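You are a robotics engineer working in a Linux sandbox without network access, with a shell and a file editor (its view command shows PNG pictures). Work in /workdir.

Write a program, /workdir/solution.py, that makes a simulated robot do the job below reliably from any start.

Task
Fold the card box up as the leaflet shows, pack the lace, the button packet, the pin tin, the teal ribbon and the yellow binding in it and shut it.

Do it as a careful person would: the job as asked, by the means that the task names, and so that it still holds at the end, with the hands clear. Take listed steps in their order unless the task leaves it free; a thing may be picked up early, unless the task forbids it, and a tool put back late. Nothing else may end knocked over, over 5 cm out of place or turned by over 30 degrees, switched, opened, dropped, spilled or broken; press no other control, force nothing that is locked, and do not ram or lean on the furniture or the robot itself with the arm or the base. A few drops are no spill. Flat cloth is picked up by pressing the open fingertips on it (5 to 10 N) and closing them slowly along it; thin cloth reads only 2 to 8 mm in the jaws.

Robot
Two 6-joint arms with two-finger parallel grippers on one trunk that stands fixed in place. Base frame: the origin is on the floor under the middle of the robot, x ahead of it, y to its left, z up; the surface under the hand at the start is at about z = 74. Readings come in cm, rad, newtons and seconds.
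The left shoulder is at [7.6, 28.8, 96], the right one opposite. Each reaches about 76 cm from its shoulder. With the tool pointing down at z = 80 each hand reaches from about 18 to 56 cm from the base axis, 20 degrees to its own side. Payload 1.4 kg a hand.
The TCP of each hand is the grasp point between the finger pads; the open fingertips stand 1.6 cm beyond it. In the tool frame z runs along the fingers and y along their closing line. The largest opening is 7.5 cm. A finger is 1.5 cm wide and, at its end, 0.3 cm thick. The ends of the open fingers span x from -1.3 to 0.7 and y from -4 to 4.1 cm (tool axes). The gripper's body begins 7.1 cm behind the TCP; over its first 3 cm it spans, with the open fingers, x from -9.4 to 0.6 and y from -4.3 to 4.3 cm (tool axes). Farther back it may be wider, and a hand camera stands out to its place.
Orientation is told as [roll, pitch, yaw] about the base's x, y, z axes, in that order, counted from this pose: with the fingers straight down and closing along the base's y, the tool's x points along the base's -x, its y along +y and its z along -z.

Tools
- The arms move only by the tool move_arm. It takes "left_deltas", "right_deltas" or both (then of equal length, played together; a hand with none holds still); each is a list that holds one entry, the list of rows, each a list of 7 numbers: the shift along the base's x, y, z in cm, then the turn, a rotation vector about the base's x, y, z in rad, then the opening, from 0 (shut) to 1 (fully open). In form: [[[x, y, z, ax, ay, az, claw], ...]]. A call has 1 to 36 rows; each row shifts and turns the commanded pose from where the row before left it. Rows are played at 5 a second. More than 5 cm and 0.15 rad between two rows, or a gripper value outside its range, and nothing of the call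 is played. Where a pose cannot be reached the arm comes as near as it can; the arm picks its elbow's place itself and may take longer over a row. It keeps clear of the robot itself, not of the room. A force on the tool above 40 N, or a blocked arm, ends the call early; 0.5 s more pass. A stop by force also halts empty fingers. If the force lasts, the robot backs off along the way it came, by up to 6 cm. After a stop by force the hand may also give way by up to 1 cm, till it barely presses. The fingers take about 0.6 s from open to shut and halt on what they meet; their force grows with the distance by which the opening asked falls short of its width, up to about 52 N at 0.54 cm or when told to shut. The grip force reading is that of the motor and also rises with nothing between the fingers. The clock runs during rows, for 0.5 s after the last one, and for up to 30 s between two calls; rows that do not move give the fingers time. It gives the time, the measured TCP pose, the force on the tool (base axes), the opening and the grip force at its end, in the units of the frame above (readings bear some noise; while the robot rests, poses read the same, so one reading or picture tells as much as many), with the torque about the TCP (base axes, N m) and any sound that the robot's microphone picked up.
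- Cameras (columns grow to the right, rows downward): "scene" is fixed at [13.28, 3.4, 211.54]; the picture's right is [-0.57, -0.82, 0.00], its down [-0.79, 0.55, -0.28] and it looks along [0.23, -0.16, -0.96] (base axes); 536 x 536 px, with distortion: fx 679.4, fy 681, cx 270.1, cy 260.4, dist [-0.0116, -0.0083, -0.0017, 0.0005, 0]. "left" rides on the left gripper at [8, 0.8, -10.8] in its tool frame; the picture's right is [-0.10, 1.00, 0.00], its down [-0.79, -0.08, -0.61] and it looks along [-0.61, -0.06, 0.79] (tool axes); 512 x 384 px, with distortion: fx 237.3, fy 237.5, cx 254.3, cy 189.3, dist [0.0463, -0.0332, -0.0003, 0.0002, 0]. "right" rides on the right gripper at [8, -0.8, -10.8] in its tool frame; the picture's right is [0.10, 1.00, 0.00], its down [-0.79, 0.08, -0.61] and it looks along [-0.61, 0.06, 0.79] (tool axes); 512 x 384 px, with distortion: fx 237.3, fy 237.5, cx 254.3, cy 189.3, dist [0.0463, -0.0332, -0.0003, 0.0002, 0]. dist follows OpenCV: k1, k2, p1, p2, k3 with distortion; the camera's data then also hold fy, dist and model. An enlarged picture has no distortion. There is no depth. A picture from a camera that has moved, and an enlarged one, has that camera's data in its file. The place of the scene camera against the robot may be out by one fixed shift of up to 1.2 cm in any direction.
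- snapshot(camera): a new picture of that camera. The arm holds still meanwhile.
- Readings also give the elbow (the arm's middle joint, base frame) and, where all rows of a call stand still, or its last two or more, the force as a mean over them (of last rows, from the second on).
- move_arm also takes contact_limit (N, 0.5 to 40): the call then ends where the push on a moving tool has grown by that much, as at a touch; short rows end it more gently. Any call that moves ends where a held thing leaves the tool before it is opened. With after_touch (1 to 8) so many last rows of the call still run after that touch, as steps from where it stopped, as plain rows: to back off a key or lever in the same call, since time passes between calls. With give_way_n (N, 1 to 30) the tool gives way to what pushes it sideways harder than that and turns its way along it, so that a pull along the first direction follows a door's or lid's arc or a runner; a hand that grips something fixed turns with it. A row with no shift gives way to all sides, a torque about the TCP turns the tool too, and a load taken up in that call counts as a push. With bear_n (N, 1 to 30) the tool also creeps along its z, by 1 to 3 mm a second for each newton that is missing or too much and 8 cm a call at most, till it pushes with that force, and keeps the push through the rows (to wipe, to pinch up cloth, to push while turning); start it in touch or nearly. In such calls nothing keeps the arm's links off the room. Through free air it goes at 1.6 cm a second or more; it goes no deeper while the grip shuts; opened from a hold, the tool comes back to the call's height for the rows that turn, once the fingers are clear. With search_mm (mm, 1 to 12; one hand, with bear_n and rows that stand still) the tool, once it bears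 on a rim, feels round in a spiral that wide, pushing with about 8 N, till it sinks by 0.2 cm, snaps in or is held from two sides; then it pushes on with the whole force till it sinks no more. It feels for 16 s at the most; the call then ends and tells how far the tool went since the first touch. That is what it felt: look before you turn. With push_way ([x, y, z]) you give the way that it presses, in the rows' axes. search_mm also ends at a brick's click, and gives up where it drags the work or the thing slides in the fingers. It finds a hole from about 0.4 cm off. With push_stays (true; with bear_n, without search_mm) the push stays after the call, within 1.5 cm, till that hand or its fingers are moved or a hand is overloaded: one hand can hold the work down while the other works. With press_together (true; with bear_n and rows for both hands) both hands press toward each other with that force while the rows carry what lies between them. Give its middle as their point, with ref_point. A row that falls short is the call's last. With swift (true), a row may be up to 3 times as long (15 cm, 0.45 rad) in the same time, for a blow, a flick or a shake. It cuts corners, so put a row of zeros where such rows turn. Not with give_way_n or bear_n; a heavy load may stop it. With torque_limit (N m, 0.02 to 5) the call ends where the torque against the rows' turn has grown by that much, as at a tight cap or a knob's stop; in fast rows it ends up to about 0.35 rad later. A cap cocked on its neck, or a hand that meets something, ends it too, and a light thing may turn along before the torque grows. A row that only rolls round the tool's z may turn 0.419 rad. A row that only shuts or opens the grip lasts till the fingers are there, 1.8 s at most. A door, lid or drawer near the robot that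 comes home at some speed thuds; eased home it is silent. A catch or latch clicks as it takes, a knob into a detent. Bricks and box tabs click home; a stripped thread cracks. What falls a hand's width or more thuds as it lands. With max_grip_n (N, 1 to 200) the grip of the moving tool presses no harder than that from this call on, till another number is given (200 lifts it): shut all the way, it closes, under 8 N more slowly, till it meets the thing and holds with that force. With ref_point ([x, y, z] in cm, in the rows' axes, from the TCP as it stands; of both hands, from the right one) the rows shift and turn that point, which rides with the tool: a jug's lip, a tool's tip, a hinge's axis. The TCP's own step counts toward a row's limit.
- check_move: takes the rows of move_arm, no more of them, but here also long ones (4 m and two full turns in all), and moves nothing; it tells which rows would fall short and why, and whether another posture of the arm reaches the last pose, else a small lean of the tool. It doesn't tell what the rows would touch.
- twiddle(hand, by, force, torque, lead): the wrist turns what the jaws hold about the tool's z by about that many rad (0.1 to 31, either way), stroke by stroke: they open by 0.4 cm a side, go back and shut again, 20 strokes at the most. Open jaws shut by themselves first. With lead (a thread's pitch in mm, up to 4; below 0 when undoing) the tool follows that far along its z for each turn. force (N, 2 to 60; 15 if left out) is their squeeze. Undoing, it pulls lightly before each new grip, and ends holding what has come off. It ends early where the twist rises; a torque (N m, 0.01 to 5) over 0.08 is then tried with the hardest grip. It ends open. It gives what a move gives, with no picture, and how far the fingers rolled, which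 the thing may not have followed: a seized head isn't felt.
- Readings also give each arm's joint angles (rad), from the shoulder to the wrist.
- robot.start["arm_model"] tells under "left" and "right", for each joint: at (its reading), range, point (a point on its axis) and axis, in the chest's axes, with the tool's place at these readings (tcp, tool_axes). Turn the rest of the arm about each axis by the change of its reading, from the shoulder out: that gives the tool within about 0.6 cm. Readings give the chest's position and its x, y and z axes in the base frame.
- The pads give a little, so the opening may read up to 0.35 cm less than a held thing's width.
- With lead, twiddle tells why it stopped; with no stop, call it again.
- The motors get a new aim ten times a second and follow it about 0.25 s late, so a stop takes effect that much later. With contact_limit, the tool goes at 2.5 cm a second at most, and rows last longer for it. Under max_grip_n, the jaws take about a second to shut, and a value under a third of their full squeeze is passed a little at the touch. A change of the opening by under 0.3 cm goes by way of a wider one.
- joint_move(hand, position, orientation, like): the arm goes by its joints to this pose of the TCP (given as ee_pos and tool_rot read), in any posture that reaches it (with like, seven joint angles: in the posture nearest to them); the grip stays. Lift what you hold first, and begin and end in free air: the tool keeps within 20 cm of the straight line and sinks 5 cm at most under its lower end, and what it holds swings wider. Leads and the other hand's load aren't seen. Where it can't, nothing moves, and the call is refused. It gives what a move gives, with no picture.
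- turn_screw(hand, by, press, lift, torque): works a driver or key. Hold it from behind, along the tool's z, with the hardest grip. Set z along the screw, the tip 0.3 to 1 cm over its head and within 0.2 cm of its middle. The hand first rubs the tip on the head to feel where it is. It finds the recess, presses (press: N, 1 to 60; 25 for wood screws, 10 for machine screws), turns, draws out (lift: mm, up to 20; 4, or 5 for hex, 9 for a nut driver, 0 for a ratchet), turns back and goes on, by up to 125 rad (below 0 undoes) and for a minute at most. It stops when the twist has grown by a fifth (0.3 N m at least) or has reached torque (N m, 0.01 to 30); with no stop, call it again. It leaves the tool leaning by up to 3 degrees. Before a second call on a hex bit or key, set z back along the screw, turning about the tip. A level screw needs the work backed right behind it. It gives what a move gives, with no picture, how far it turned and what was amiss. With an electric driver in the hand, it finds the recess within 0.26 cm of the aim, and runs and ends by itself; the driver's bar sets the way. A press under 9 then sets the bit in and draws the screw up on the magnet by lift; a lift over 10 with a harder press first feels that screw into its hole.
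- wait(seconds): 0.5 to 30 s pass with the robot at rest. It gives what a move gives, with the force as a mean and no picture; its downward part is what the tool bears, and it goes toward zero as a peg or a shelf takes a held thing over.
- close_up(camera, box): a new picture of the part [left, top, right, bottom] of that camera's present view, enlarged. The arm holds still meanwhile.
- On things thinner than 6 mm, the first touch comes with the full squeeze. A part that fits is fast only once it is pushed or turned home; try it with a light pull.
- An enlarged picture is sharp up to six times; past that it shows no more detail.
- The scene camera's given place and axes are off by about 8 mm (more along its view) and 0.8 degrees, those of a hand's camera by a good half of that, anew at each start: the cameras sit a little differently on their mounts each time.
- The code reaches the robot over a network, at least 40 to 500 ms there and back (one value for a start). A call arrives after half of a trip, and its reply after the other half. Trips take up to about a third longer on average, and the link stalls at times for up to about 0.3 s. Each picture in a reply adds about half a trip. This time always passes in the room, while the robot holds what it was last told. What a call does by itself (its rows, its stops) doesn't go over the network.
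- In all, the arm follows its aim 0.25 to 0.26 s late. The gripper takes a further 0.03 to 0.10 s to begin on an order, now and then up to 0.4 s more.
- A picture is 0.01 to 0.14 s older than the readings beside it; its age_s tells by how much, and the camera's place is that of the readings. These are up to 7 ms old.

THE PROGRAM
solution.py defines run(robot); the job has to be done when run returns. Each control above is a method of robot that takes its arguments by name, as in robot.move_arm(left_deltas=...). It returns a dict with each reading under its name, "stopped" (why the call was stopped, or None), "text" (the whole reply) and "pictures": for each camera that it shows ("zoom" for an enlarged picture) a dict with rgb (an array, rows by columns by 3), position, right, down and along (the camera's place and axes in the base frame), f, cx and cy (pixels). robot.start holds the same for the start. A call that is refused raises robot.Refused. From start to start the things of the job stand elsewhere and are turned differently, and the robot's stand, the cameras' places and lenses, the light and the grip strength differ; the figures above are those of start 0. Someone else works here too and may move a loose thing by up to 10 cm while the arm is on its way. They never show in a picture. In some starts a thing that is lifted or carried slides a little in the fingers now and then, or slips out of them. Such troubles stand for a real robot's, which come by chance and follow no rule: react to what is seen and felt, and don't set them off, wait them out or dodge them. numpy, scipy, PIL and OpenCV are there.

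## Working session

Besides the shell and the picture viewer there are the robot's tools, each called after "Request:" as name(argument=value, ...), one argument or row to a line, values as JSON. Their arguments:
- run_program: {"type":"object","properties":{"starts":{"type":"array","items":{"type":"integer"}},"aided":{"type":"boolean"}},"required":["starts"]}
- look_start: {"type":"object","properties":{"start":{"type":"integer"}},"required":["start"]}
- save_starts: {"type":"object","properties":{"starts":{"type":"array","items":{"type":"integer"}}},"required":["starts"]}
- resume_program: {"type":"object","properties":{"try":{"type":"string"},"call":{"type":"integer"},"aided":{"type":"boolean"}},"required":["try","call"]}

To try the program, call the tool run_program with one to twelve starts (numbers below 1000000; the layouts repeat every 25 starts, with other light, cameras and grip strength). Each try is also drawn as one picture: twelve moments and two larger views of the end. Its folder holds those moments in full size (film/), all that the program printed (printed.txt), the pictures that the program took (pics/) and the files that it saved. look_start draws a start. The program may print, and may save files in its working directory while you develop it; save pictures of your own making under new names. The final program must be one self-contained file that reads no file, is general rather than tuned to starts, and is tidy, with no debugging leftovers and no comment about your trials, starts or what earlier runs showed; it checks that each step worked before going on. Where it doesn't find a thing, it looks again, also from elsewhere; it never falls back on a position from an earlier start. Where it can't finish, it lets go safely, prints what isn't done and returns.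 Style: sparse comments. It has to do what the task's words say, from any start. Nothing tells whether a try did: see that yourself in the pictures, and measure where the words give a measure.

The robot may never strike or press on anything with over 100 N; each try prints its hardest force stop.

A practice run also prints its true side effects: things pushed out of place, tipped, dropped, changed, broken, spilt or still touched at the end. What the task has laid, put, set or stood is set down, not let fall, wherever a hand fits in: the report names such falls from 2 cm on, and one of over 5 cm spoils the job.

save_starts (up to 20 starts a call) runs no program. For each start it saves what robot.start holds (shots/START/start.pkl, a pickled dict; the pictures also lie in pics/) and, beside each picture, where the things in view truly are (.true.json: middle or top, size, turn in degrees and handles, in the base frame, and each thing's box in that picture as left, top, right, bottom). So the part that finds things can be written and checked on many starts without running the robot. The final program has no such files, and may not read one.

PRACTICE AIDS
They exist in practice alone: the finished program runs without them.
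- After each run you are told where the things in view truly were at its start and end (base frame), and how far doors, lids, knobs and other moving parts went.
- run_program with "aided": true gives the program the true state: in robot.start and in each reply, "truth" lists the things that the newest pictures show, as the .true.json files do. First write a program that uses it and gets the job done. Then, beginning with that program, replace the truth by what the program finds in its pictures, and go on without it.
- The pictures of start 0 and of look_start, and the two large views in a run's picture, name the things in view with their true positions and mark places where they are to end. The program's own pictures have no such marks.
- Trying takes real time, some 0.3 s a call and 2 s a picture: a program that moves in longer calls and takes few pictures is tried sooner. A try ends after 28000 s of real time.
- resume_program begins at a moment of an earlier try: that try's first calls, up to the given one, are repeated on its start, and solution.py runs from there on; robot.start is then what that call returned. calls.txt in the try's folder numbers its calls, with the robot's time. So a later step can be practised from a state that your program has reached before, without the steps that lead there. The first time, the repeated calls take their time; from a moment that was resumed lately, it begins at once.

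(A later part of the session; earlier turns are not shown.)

```bash
cd /workdir && cat src/b_box.py src/c_see.py src/c_work.py
```

```text
TABLE, THICK = 74.0, 0.3


def mirrored(half):
    return half + [(-u, v) for u, v in half[::-1]]


def blank():
    """name: parent, a point on the crease, the way out from it, outline; (u, v) in cm from the base's middle."""
    panels = {
        'base': (None, (0, 0), (1, 0), mirrored([(9.15, -8.15), (9.15, 8.15)])),
        'front': ('base', (0, -8.15), (0, -1), mirrored([(9.2, -12.96), (9.2, -8.15)])),
        'top': ('front', (0, -12.96), (0, -1), mirrored([(8.8, -13.63), (8.8, -12.96)])),
        'inner': ('top', (0, -13.63), (0, -1), mirrored([(3.3, -18.15), (3.55, -18.45), (6.55, -18.45),
                                                         (6.8, -18.15), (8.6, -18.15), (8.8, -13.63)])),
        'back': ('base', (0, 8.15), (0, 1), mirrored([(9.15, 8.15), (9.15, 12.96)])),
        'lid': ('back', (0, 12.96), (0, 1), mirrored([(8.7, 12.96), (8.7, 28.25)])),
        'flap': ('lid', (0, 28.25), (0, 1), mirrored([(8.1, 28.25), (7.05, 32.2)])),
    }
    for name, s in (('near', -1), ('far', 1)):
        def side(points):
            return [(s * u, v) for u, v in points[::s]]
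        wall = name + ' wall'
        panels[wall] = ('base', (9.15 * s, 0), (s, 0), side([(9.15, -7.85), (13.95, -7.85), (13.95, 7.85), (9.15, 7.85)]))
        panels[name + ' front ear'] = (wall, (9.35 * s, -7.83), (0, -1), side(
            [(9.35, -13.75), (12.75, -13.75), (13.75, -11.75), (13.75, -7.83), (9.35, -7.83)]))
        panels[name + ' back ear'] = (wall, (9.35 * s, 7.83), (0, 1), side(
            [(9.35, 7.83), (13.75, 7.83), (13.75, 11.3), (12.75, 13.3), (9.35, 13.3)]))
        panels[name + ' wing'] = ('lid', (8.7 * s, 20.6), (s, 0), side(
            [(8.7, 13.6), (9.4, 13.7), (10.2, 14.2), (11.2, 15.3), (12.0, 16.6), (12.65, 18.0), (12.65, 26.0), (8.7, 27.5)]))
    return panels


PANELS = blank()
OUTLINES = [np.c_[panel[3], np.zeros(len(panel[3]))] for panel in PANELS.values()]
SLABS = [np.vstack([outline - Z * THICK / 2, outline + Z * THICK / 2]) for outline in OUTLINES]
BOUNDS = np.array([(outline.min(0), outline.max(0)) for outline in OUTLINES])


def cut_edges(step=0.5):
    """Points along the blank's cut edges: panel number, place, outward normal, and whether open table lies beside it."""
    found, polygons = [], [outline[:, :2].astype('f4') for outline in OUTLINES]
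    for k, outline in enumerate(OUTLINES):
        for a, b in zip(outline, np.roll(outline, -1, 0)):
            normal = np.sign(cv2.contourArea(polygons[k], True)) * unit(np.cross(b - a, Z))
            n = int(norm(b - a) / step) + 1
            for p in a + (np.arange(n)[:, None] + 0.5) / n * (b - a):
                clear = [all(cv2.pointPolygonTest(other, tuple(p[:2] + d * normal[:2]), False) < 0 for other in polygons) for d in (0.1, 0.3, 0.6, 1)]
                if clear[0]:
                    found.append((k, p, normal, all(clear)))
    return map(np.array, zip(*found))


EDGE_PANEL, EDGE_POINT, EDGE_NORMAL, EDGE_OPEN = cut_edges()


class Box:
    def __init__(self, origin, yaw, angle=None):
        self.origin, self.yaw = vec(*origin[:2], TABLE), yaw
        self.angle = dict(angle or dict.fromkeys(PANELS, 0.0))

    def changed(self, steps):
        """A copy with these amounts added to x, y, yaw or the panels' angles."""
        return Box(self.origin + (steps.get('x', 0), steps.get('y', 0), 0), self.yaw + steps.get('yaw', 0),
                   {name: a + steps.get(name, 0) for name, a in self.angle.items()})

    @property
    def R(self):
        return turn(Z, self.yaw)

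    def at(self, u, v, z=0.0):
        return self.origin + self.R @ (u, v, z)

    def local(self, p):
        return (p - self.origin) @ self.R

    def frames(self):
        """For each panel, R and t that take the flat blank's (u, v, height over the card's middle) to where it is."""
        frames = {'base': (self.R, self.origin + Z * THICK / 2)}
        for name, (parent, hinge, out, _) in PANELS.items():
            if parent:
                (R, t), hinge = frames[parent], vec(*hinge, 0)
                S = R @ turn((out[1], -out[0], 0), self.angle[name])
                frames[name] = S, t + (R - S) @ hinge
        return frames

    def corners(self):
        return np.vstack([outline @ R.T + t for outline, (R, t) in zip(OUTLINES, self.frames().values())])

    def crease(self, name):
        """A point on the panel's crease, the way the unfolded panel points, and the way it first moves."""
        parent, hinge, out, _ = PANELS[name]
        R, t = self.frames()[parent]
        return R @ (*hinge, 0) + t, R @ (*out, 0), R @ Z

    def clearance(self, points, skip=(), above=1.0):
        """How far these points stay from the panels that reach up this high."""
        least = 99.0
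        for (name, (R, t)), outline, bounds in zip(self.frames().items(), OUTLINES, BOUNDS):
            if name not in skip and (outline @ R[2] + t[2]).max() > TABLE + above:
                p = (points - t) @ R
                least = min(least, norm(p - np.clip(p, *bounds), axis=-1).min())
        return least


CARD_TINT = vec(0.18, 0.365)  # log(R/G), log(G/B), against the table's
PLAN = np.dstack([*np.meshgrid(np.arange(8, 92, 0.5), np.arange(-72, 72, 0.5), indexing='ij'), np.full((168, 288), TABLE)])


def within(low, high):
    return ((PLAN[..., :2] > low) & (PLAN[..., :2] < high)).all(2)


def sample(image, pixels):
    pixels = pixels.astype('f4')
    return cv2.remap(image, pixels[..., 0], pixels[..., 1], cv2.INTER_LINEAR, borderValue=0)


def fill(image, pixels, value=1):
    hull = cv2.convexHull(np.round(np.clip(pixels, -2e4, 2e4) * 16).astype('i4'))
    cv2.fillConvexPoly(image, hull, value, shift=4)
    return image


def solve(residuals, x, rounds):
    """Robust Gauss-Newton steps; gives the solution and its information matrix."""
    for _ in range(rounds):
        r = residuals(x)
        J = np.array([(residuals(x + 1e-4 * e) - r) / 1e-4 for e in np.eye(len(x))])
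        weighted = J / (1 + r * r / 4)
        x = x - np.linalg.solve(weighted @ J.T, weighted @ r)
    return x, weighted @ J.T


def climb(score, state, moves, sizes):
    """Pattern search: `state.changed(move times size)` is kept wherever it scores better."""
    best = score(state)
    for size in sizes:
        for move in moves:
            for sign in (size, -size):
                before = best
                while (value := score(tried := state.changed({k: sign * v for k, v in move.items()}))) > best:
                    best, state = value, tried
                if best > before:
                    break
    return state


class View:
    """An undistorted picture, its camera's pose, and maps of what its pixels show."""

    def __init__(self, picture, pose, rig):
        self.pose, self.f, self.c = pose, vec(picture['f'], picture.get('fy', picture['f'])), vec(picture['cx'], picture['cy'])
        K, dist = np.array([[self.f[0], 0, self.c[0]], [0, self.f[1], self.c[1]], [0, 0, 1]]), vec(*picture.get('dist', np.zeros(5)))
        self.rgb = cv2.GaussianBlur(cv2.undistort(picture['rgb'].astype('f4'), K, dist), (0, 0), 0.6) + 6
        self.free = (cv2.undistort(np.ones(self.rgb.shape[:2], 'f4'), K, dist) > 0.99).astype('u1')
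        for arm in rig.arms:
            for shape in arm.shapes(pose.p):
                if ((shape - pose.p) @ pose.R[:, 2]).min() > 1:
                    fill(self.free, self.project(shape), 0)
        self.free = cv2.erode(self.free, np.ones((7, 7)), borderValue=0).astype('f4')
        self.tint = -np.diff(np.log(self.rgb), axis=2)

    def table_colour(self):
        top = self.plan(np.dstack([self.tint, self.rgb[..., 1], self.free]))[within((33, -55), (59, 55))]
        return np.median(top[(top[:, 3] > 0.99) & (top[:, :2].sum(1) < 0.27) & (np.abs(top[:, 2] - 130) < 60), :3], 0)

    def balance(self, table):
        self.tint -= table[:2].astype('f4')
        self.light = self.rgb[..., 1] / table[2]
        warmth = self.tint @ (CARD_TINT / (CARD_TINT @ CARD_TINT))
        other = (norm(self.tint - warmth[..., None] * CARD_TINT, axis=2) > 0.25) | (warmth > 2.4)
        self.card = (np.clip((warmth - 0.62) / 0.25, -1, 1) * ~other * self.free).astype('f4')
        self.white = self.free * (self.light > 1.3) * (norm(self.tint, axis=2) < 0.27)
        self.table = ((norm(self.tint, axis=2) < 0.07) & (np.abs(self.light - 1) < 0.42)).astype('f4')

    def colour(self, name):
        """Where the pixels have this item's colour."""
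        (a, b), light = np.moveaxis(self.tint, 2, 0), self.light
        return self.free * {'lace': (light < 0.66) & (np.hypot(a, b) < 0.25) & (a + b > 0.02), 'button packet': (a < -0.17) & (b < -0.2), 'pin tin': a > 0.65,
                            'teal ribbon': (a < -0.4) & (b > -0.15), 'yellow binding': (b > 0.95) & (a < 0.45)}[name]

    def scale(self, point):
        return self.f[0] / max(5.0, (point - self.pose.p) @ self.pose.R[:, 2])

    def cover(self, image, shapes):
        """The sum of the image over these convex shapes, and their area, in square cm."""
        mask, area = np.zeros(image.shape, 'u1'), self.scale(shapes[0].mean(0)) ** 2
        for shape in shapes:
            fill(mask, self.project(shape))
        count = cv2.countNonZero(mask)
        return cv2.mean(image, mask)[0] * count / area, count / area

    def prepare(self, box):
        """Marks the thin dark lines that the card's cut edges make."""
        scale = self.scale(box.origin)
        dark = cv2.morphologyEx(np.log(self.light), cv2.MORPH_BLACKHAT, cv2.getStructuringElement(cv2.MORPH_ELLIPSE, (int(0.4 * scale) * 2 + 3,) * 2))
        self.dark = (np.minimum(cv2.GaussianBlur(dark, (0, 0), 0.12 * scale) / 0.35, 1) - 0.45).astype('f4') * self.free

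    def match(self, R, t):
        """How well panels that stand so explain the picture: by their outline, and by the cut edges in sight."""
        slabs = [SLABS[k] @ R[k].T + t[k] for k in range(len(R))]
        P, N = (np.einsum('nij,nj->ni', R[EDGE_PANEL], a) for a in (EDGE_POINT, EDGE_NORMAL))
        P += t[EDGE_PANEL]
        eye, ends = (self.pose.p - t)[:, None] @ R, (P - t[:, None]) @ R
        hit = eye + (ends - eye) * (eye[..., 2:] / (eye[..., 2:] - ends[..., 2:]))
        hidden = ((eye[..., 2] * ends[..., 2] < 0) & (np.abs(ends[..., 2]) > 0.1) &
                  (hit[..., :2] > BOUNDS[:, :1, :2]).all(2) & (hit[..., :2] < BOUNDS[:, 1:, :2]).all(2)).any(0)
        facing = np.clip(2 * ((self.pose.p - P) * N).sum(1) / norm(self.pose.p - P, axis=1) - 0.3, 0, 1)
        return self.cover(self.card, slabs)[0] + 0.5 * (facing * ~hidden) @ sample(self.dark, self.project(P)[None])[0]

    def project(self, points, pose=None):
        d = (points - (pose or self.pose).p) @ (pose or self.pose).R
        return d[..., :2] / np.maximum(d[..., 2:], 0.1) * self.f + self.c

    def plan(self, image, height=0.0):
        return sample(image, self.project(PLAN + height * Z))

    def outline_fit(self, box):
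        """The camera's pose that lays the flat blank's outline on the picture's, a pivot, and the pose's covariance about it."""
        N = EDGE_NORMAL[EDGE_OPEN] @ box.R.T
        P = EDGE_POINT[EDGE_OPEN] @ box.R.T + box.origin
        P[:, 2] += np.where(((self.pose.p - P) * N).sum(1) > 0, 0.2, THICK)
        pivot = P[np.argsort(norm(P - self.pose.p, axis=1))[:150]].mean(0)
        warm, x = self.rgb[..., 0] - self.rgb[..., 2], np.zeros(6)

        def camera(x):
            return Pose(pivot + x[:3] + rot(x[3:]) @ (self.pose.p - pivot), rot(x[3:]) @ self.pose.R)
        for reach, noise in ((30, 10), (24, 6), (16, 4), (10, 2.5), (6, 1.5), (4, 1), (4, 0.7)):
            pixels, beside = self.project(P, camera(x)), self.project(P + 0.05 * np.cross(N, Z), camera(x))
            n = (beside - pixels)[:, ::-1] * (-1, 1)
            n *= (np.sign(((self.project(P + 0.05 * N, camera(x)) - pixels) * n).sum(1)) / (norm(n, axis=1) + 1e-9))[:, None]
            s = np.arange(-reach - 3, reach + 3.1, 0.5)
            card, tone = (sample(image, pixels[:, None] + s[:, None] * n[:, None]) for image in (self.card, warm))
            drop, s = np.maximum(0, tone[:, 4:-8] - tone[:, 8:-4]) / np.maximum(tone[:, :-12], 15), s[6:-6]
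            merit = drop * np.maximum(0, card[:, :-12]) * np.maximum(0, -card[:, 12:]) * np.exp(-(s / reach) ** 2 / 2)
            weight = drop ** 2 * (np.abs(s - s[merit.argmax(1), None]) < 1.6) + 1e-9
            seen, ok = sample(self.free, pixels[None])[0] > 0.99, merit.max(1) > 0.12
            target = pixels + (weight @ s / weight.sum(1))[:, None] * n

            def misses(x):
                return ((self.project(P[ok], camera(x)) - target[ok]) * n[ok]).sum(1)
            x, information = solve(lambda x: np.r_[misses(x) / noise, x / np.repeat((1, 0.05), 3)], x, 2)
        if (np.abs(misses(x)) < 1.5).sum() > max(50, 0.6 * seen.sum()):
            return camera(x), pivot, 25 * np.linalg.inv(information) + np.diag(np.repeat((0.1, 0.004), 3) ** 2)


def search(views, box, yaws):
    """The box at the place and turn, anywhere on the table, where its shape covers most card."""
    plans, best = [view.plan(view.card, THICK) for view in views], (-np.inf, box)
    for yaw in yaws:
        turned, total = Box(box.origin, yaw, box.angle), 0
        for view, plan in zip(views, plans):
            shape = np.zeros((161, 161), 'f4')
            for outline, (R, t) in zip(OUTLINES, turned.frames().values()):
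                rays = outline @ R.T + t - view.pose.p
                fill(shape, 80 + 2 * (view.pose.p + rays * (TABLE + THICK - view.pose.p[2]) / rays[:, 2:] - box.origin)[:, 1::-1])
            total = total + cv2.filter2D(plan, -1, shape, borderType=cv2.BORDER_CONSTANT)
        total = np.where(within((22, -38), (66, 30)), total, -np.inf)
        if total.max() > best[0]:
            best = total.max(), Box(PLAN.reshape(-1, 3)[total.argmax()], yaw, box.angle)
    return best[1]


def fit_box(views, guess, loose=()):
    """The box's place and angles that explain the views best; the loose panels may stand at any angle."""
    def score(box):
        R, t = map(np.array, zip(*box.frames().values()))
        doubt = sum(min(4, ((box.angle[name] - a) / (40 if name in loose else 10)) ** 2) for name, a in guess.angle.items())
        sunk = max(0, TABLE - (BOUNDS @ R[:, 2, :, None] + t[:, 2, None, None]).min())
        return sum(view.match(R, t) for view in views) - 0.3 * doubt - 30 * sunk
    for view in views:
        view.prepare(guess)
    placing = [{'x': 0.1}, {'y': 0.1}, {'yaw': 0.3}, {'yaw': 0.3, 'x': 0.05}]
    bending = [{name: 1.5} for name, a in guess.angle.items() if a > 3 or name in loose]
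    bending += [{'back': 1.5, 'lid': -1.9}] * ({'back': 1.5} in bending)
    box = guess
    for sizes in ((6, 2), (3, 1, 0.5)):
        for name in loose:
            box = max([box] + [box.changed({name: a - box.angle[name]}) for a in range(-20, 130, 6)], key=score)
        box = climb(score, box, placing + bending, sizes)
    return box


def misfit(views, box):
    """The share of the box's outline, in the worst view, that has no card inside it or has card outside it."""
    worst = 0
    for view in views:
        mask = np.zeros(view.card.shape, 'u1')
        for slab, (R, t) in zip(SLABS, box.frames().values()):
            fill(mask, view.project(slab @ R.T + t))
        depth = (cv2.distanceTransform(mask, cv2.DIST_L2, 3) - cv2.distanceTransform(1 - mask, cv2.DIST_L2, 3)) / view.scale(box.origin)
        band = (np.abs(np.abs(depth) - 1.0) < 0.4) & (view.free > 0)
        worst = max(worst, (np.sign(depth) * view.card < -0.5)[band].sum() / max(band.sum(), 40 * view.scale(box.origin) ** 2))
    return worst


def find_table_edge(views):
    """The x of the table's near edge."""
    table, known = 0, 1e-3
    for view in views:
        weight = view.plan(view.free * (view.card < 0.5)) * within((0, -48), (99, 48))
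        table, known = table + (view.plan(view.table) * weight).sum(1), known + weight.sum(1)
    step = np.convolve(table / known, np.repeat((1, -1), 4), 'same')
    return PLAN[np.argmax(step * (PLAN[:, 0, 0] > 12) * (PLAN[:, 0, 0] < 42)), 0, 0]


class Item:
    SIZES = {'lace': (7.4, 5.0), 'button packet': (5.5, 4.0), 'pin tin': (4.8, 4.8), 'teal ribbon': (5.0, 5.0), 'yellow binding': (5.0, 5.0)}
    HEIGHT = 1.8

    def __init__(self, name, p, yaw=0.0):
        self.name, self.p, self.yaw, self.size = name, vec(*p[:2], TABLE), yaw, self.SIZES[name]
        self.round = self.size[0] == self.size[1]

    def changed(self, steps):
        return Item(self.name, self.p + (steps.get('x', 0), steps.get('y', 0), 0), self.yaw + steps.get('yaw', 0))

    def points(self, size=None, heights=(0, HEIGHT)):
        rim = heading(np.arange(0, 360, 22.5)[:, None]) if self.round else vec((1, 1, 0), (1, -1, 0), (-1, -1, 0), (-1, 1, 0))
        rim = self.p + (rim * (*(size or self.size), 0) / 2) @ turn(Z, self.yaw).T
        return np.vstack([rim + z * Z for z in heights])

    def match(self, view, colour):
        """How well the item explains the picture; the lace is wound round the middle of a white card."""
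        if self.name != 'lace':
            return view.cover(2 * np.maximum(colour, view.white) - view.free, [self.points()])[0]
        wound, card, white = self.points((5.3, 4.9), (0.1, 1.7)), self.points((7.4, 4.6), [0.9]), 4 * view.white - 1.5 * view.free
        return view.cover(2 * colour - view.free - white, [wound])[0] + view.cover(white, [wound, card])[0]

    def distance(self, points):
        """How far these points stay from the item."""
        p = np.abs((points - self.p - self.HEIGHT / 2 * Z) @ turn(Z, self.yaw))
        flat = norm(p[:, :2], axis=1) - self.size[0] / 2 if self.round else norm(np.maximum(0, p[:, :2] - vec(*self.size) / 2), axis=1)
        return np.hypot(np.maximum(0, flat), np.maximum(0, p[:, 2] - self.HEIGHT / 2)).min()


def find_item(views, name, where):
    """The item, if the views show it within the part `where` of the plan."""
    def share(images, size):
        return (sum(cv2.blur(view.plan(image, 1.6), (size, size)) for view, image in zip(views, images)) /
                np.maximum(0.9, sum(cv2.blur(view.plan(view.free, 1.6), (size, size)) for view in views)))
    colours = [view.colour(name) for view in views]
    merit = share(colours, 7) - 1.5 * np.maximum(0, share(colours, 29) - 0.2)
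    if name == 'lace':
        merit *= share([view.white for view in views], 19) > 0.015
    merit *= where * (share([view.free * np.maximum(view.table, view.card) for view in views], 29) > 0.3)
    if merit.max() < 0.33:
        return None
    item = Item(name, PLAN.reshape(-1, 3)[merit.argmax()])

    def score(item):
        return sum(map(item.match, views, colours))
    item = climb(score, item, [{'x': 0.1}, {'y': 0.1}], (5,))
    item = max((item.changed({'yaw': yaw}) for yaw in range(0, 1 if item.round else 180, 12)), key=score)
    return climb(score, item, [{'x': 0.1}, {'y': 0.1}] + [{'yaw': 2}] * (not item.round), (3, 1, 0.5))


class Eyes:
    """Takes pictures, and learns from the flat blank how the cameras sit and what the joints' readings are off by."""

    def __init__(self, rig):
        self.rig, self.colour, self.overview = rig, {}, rig.robot.start['pictures']['scene']
        self.mounts = dict.fromkeys(('scene', 'left', 'right'), np.zeros(6))
        self.sightings, self.touches, self.places = [], [], []

    def camera(self, name, picture, q):
        p, R = vec(*picture['position']), Rotation.from_matrix(np.c_[picture['right'], picture['down'], picture['along']]).as_matrix()
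        if name != 'scene':
            arm = getattr(self.rig, name)
            read, true = arm.posed(q, 0), arm.posed(q + arm.error, 0)
            p, R = true.at((p - read.p) @ read.R), true.R @ read.R.T @ R
        return Pose(p + R @ self.mounts[name][:3], R @ rot(self.mounts[name][3:]))

    def develop(self, name, picture):
        source = name, {k: v for k, v in picture.items() if k != 'rgb'}, None if name == 'scene' else getattr(self.rig, name).q
        view = View(picture, self.camera(*source), self.rig)
        if name not in self.colour:
            self.colour[name] = view.table_colour()
        view.balance(self.colour[name])
        view.source = source
        return view

    def view(self, name):
        return self.develop(name, self.rig.note(self.rig.robot.snapshot(camera=name))['pictures'][name])

    def zoom(self, points):
        """The scene camera's picture of these points, enlarged."""
        whole = self.develop('scene', self.overview)
        pixels, size = whole.project(points), vec(*whole.free.shape[::-1])
        half = np.clip(0.56 * np.ptp(pixels, axis=0).max() + 8, 45, size.min() / 2)
        middle = np.clip((pixels.min(0) + pixels.max(0)) / 2, half, size - half)
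        reply = self.rig.robot.close_up(camera='scene', box=[int(a) for a in (*(middle - half), *(middle + half))])
        return self.develop('scene', self.rig.note(reply)['pictures']['zoom'])

    def sight(self, view, box):
        """Notes where the view's camera stands against the blank, which lies about as `box` says."""
        fit = view.outline_fit(box) or view.outline_fit(box := search([view], box, box.yaw + np.arange(-12, 13, 3)))
        if fit:
            pose, pivot, covariance = fit
            whiten = np.linalg.inv(np.linalg.cholesky(covariance)) @ np.kron(np.eye(2), box.R)
            self.sightings.append((view.source, len(self.places) - 1, box.R.T @ pose.R, box.local(pivot), (pivot - pose.p) @ pose.R, whiten))
            self.adjust()
        return bool(fit)

    def adjust(self):
        def take(x):
            self.rig.left.error, self.rig.right.error, *mounts = x[:30].reshape(5, 6)
            self.mounts, self.places = dict(zip(self.mounts, mounts)), [Box(p[:2], p[2]) for p in x[30:].reshape(-1, 3)]

        def residuals(x):
            take(x)
            out = [x[:30] / spread, [(arm.posed(q + arm.error, 0).at(point)[2] - TABLE - THICK) / 0.1 for arm, q, point in self.touches]]
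            for source, place, R, pivot, seen_at, whiten in self.sightings:
                pose, box = self.camera(*source), self.places[place]
                out.append(whiten @ np.r_[box.local(pose.at(seen_at)) - pivot, rotvec(box.R.T @ pose.R @ R.T)])
            return np.concatenate([*out, (x - start)[30:] / 10])
        spread = np.r_[[0.03, 0.03, 0.03, 0.06, 0.06, 0.06] * 2, np.repeat((2, 0.03, 0.6, 0.012, 0.6, 0.012), 3)]
        start = np.r_[self.rig.left.error, self.rig.right.error, np.ravel([*self.mounts.values()]),
                      np.ravel([(*box.origin[:2], box.yaw) for box in self.places])]
        take(solve(residuals, start, 4)[0])


def lowest(R, y=0.0):
    """The corner of a fingertip that comes lowest."""
    return vec(0.55 * np.clip(-R[2, 0] / 0.1, -1, 1), y, 1.6)


def hand_points(pose):
    body = list(itertools.product(np.linspace(-9.4, 0.6, 6), (-4.3, -2, 0, 2, 4.3), [-7]))
    return pose.at(np.vstack([finger_points(pose.w, np.arange(0, 8, 0.7)), body]))


class Workplace:
    """What is known of the box, the items and the table, and the ways to look at them."""

    def __init__(self, robot):
        self.rig = Rig(robot)
        self.eyes = Eyes(self.rig)
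        self.box, self.items, self.edge, self.views, self.tabs = Box((44, -6), 0), {}, 33.0, [], 0

    def vantage(self, arm, taken, variant):
        """A pose whose camera overlooks the box, and that hides little of it from the scene camera."""
        box, options = self.box, []
        corners, eye = box.corners()[::2], vec(*self.eyes.overview['position'])
        rays = (eye - corners) / norm(eye - corners, axis=1)[:, None]
        target = box.at(0, 10, 4) if arm is self.rig.left and box.angle['lid'] < 60 else box.at(0, 0, 2)
        for side, steep, distance in itertools.product(-arm.sign * np.arange(60, 166, 15), (36, 44, 52, 60), (40, 46, 53)):
            R = attitude(side, side, 62 - steep)
            pose = Pose.placing(vec(8, 0, -10.8), target + distance * (cos(steep) * heading(side) + sin(steep) * Z), R)
            slack = arm.slack(pose)
            if slack > 2 and box.clearance(hand_points(pose)) > 5:
                centres, radii = bulk = arm.bulk(pose)
                blocked = (norm(np.cross(centres[:, None] - corners, rays), axis=2) < radii[:, None] + 1).any(0).mean()
                crowding = max(0, pose.p[0] - 41) / 4 + max(0, arm.sign * (pose.p[1] - target[1]) + 14) / 10
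                options.append((min(slack, 5) / 5 + min(gap(bulk, taken) if taken else 8, 8) - 8 * blocked - crowding - distance / 20 - abs(steep - 52) / 25, pose))
        return sorted(options, key=lambda o: -o[0])[min(6 * variant, len(options) - 1)][1]

    def pictures(self, variant=0):
        """Takes the hands out of the way, and gives the views of all three cameras."""
        rig, box = self.rig, self.box
        rig.safe = max(TABLE + 8, box.corners()[:, 2].max() + 2.5)
        poses = {rig.right: self.vantage(rig.right, None, variant)}
        poses[rig.left] = self.vantage(rig.left, rig.right.bulk(poses[rig.right]), variant)
        for arm in sorted(poses, key=lambda arm: -gap(arm.bulk(poses[arm]), rig.other(arm).bulk(rig.other(arm).pose))):
            rig.travel(arm, poses[arm], rig.safe, 3)
        around = np.vstack([box.corners(), box.changed({'lid': -box.angle['lid'], 'front': -box.angle['front']}).corners()])
        self.views = [self.eyes.zoom(around), self.eyes.view('left'), self.eyes.view('right')]
        return self.views

    def look(self, expected=None, loose=()):
        """Finds the box anew; `expected` are the angles that the last step should have left."""
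        self.box.angle.update(expected or {})
        loose = [*(expected or {}), *loose]
        for variant in range(3):
            views = self.pictures(variant)
            box = fit_box(views, self.box, loose)
            if misfit(views, box) > 0.1:
                views[0] = self.eyes.view('scene')
                guess = search(views, self.box, self.box.yaw + np.arange(-45, 46, 5))
                box = min(box, fit_box(views, guess, [n for n, a in guess.angle.items() if a > 20 or n in loose]), key=lambda b: misfit(views, b))
            box = looked(self, views, box, loose)
            if misfit(views, box) <= 0.1:
                break
        self.box = box
        self.rig.safe = max(TABLE + 8, box.corners()[:, 2].max() + 2.5)

    def find_blank(self):
        """Finds the flat blank and calibrates the cameras on it."""
        eyes = self.eyes
        for variant in range(3):
            if variant or not eyes.places:
                self.box = search([eyes.view(name) for name in eyes.mounts], Box(self.box.origin, 0), range(-180, 180, 4))
            views = self.pictures(variant)
            eyes.places.append(search(views[:1], self.box, self.box.yaw + np.arange(-12, 13, 2)))
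            sighted = [eyes.sight(view, eyes.places[-1]) for view in views]
            log('sighted', sighted)
            if sum(sighted) >= 2:
                return self.review()
        raise Trouble('the flat blank is not found')

    def review(self):
        self.eyes.adjust()
        self.box = self.eyes.places[-1]
        for view in self.views:
            view.pose = self.eyes.camera(*view.source)
        self.edge = find_table_edge(self.views)

    def calibrate(self, arm, stances):
        """Looks at the blank from close by in several postures, and touches it in some."""
        rig, eyes = self.rig, self.eyes
        for x, y, camera, toward, lean, touch in stances:
            spot = vec(x, y, TABLE + THICK)
            home = bearing(arm.foot - spot)
            R = attitude(home + arm.sign * camera, home + arm.sign * toward, lean)
            pose = Pose.placing(lowest(R), spot, R)
            over = pose.shifted((5 if touch else 8) * Z)
            if min(arm.slack(pose), arm.slack(over)) > 1.5:
                rig.travel(arm, over, TABLE + 5)
                ok = eyes.sight(eyes.view(arm.name), eyes.places[-1])
                if ok and touch and eyes.places[-1].clearance(spot + heading(np.arange(0, 360, 90)[:, None]), above=0) < 0.2:
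                    at = rig.touch(arm, pose, lowest(R), 2.3)
                    log('   touch %.2f' % (at.at(lowest(R))[2] - 74.3), arm.felt(lowest(R)))
                    eyes.touches.append((arm, arm.q, lowest(R)))
                log('  cal', arm.name, ok, deg(arm.error), eyes.mounts[arm.name][:3])
        self.review()

    def find_items(self, names):
        """Finds these items anew, if need be by looking from other places; gives those not found."""
        rig, where = self.rig, within((self.edge, -63), (82, 63))
        views = [self.eyes.view('scene'), *self.views[1:]]
        for arm, x, y in ((None, 0, 0), (rig.left, 42, 46), (rig.right, 42, -46), (rig.left, 44, 18), (rig.right, 44, -18)):
            if arm:
                home = bearing(arm.foot - (x, y, 0))
                rig.travel(arm, Pose(vec(x, y, max(100, rig.safe + 3)), attitude(home, home, 32), 0), rig.safe)
                views = [self.eyes.view('scene'), self.eyes.view(arm.name)]
            found = {name: item for name in names if (item := find_item(views, name, where))}
            self.items.update(found)
            names = [name for name in names if name not in found]
            if not names:
                break
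        for name in names:
            self.items.pop(name, None)
        return names
```

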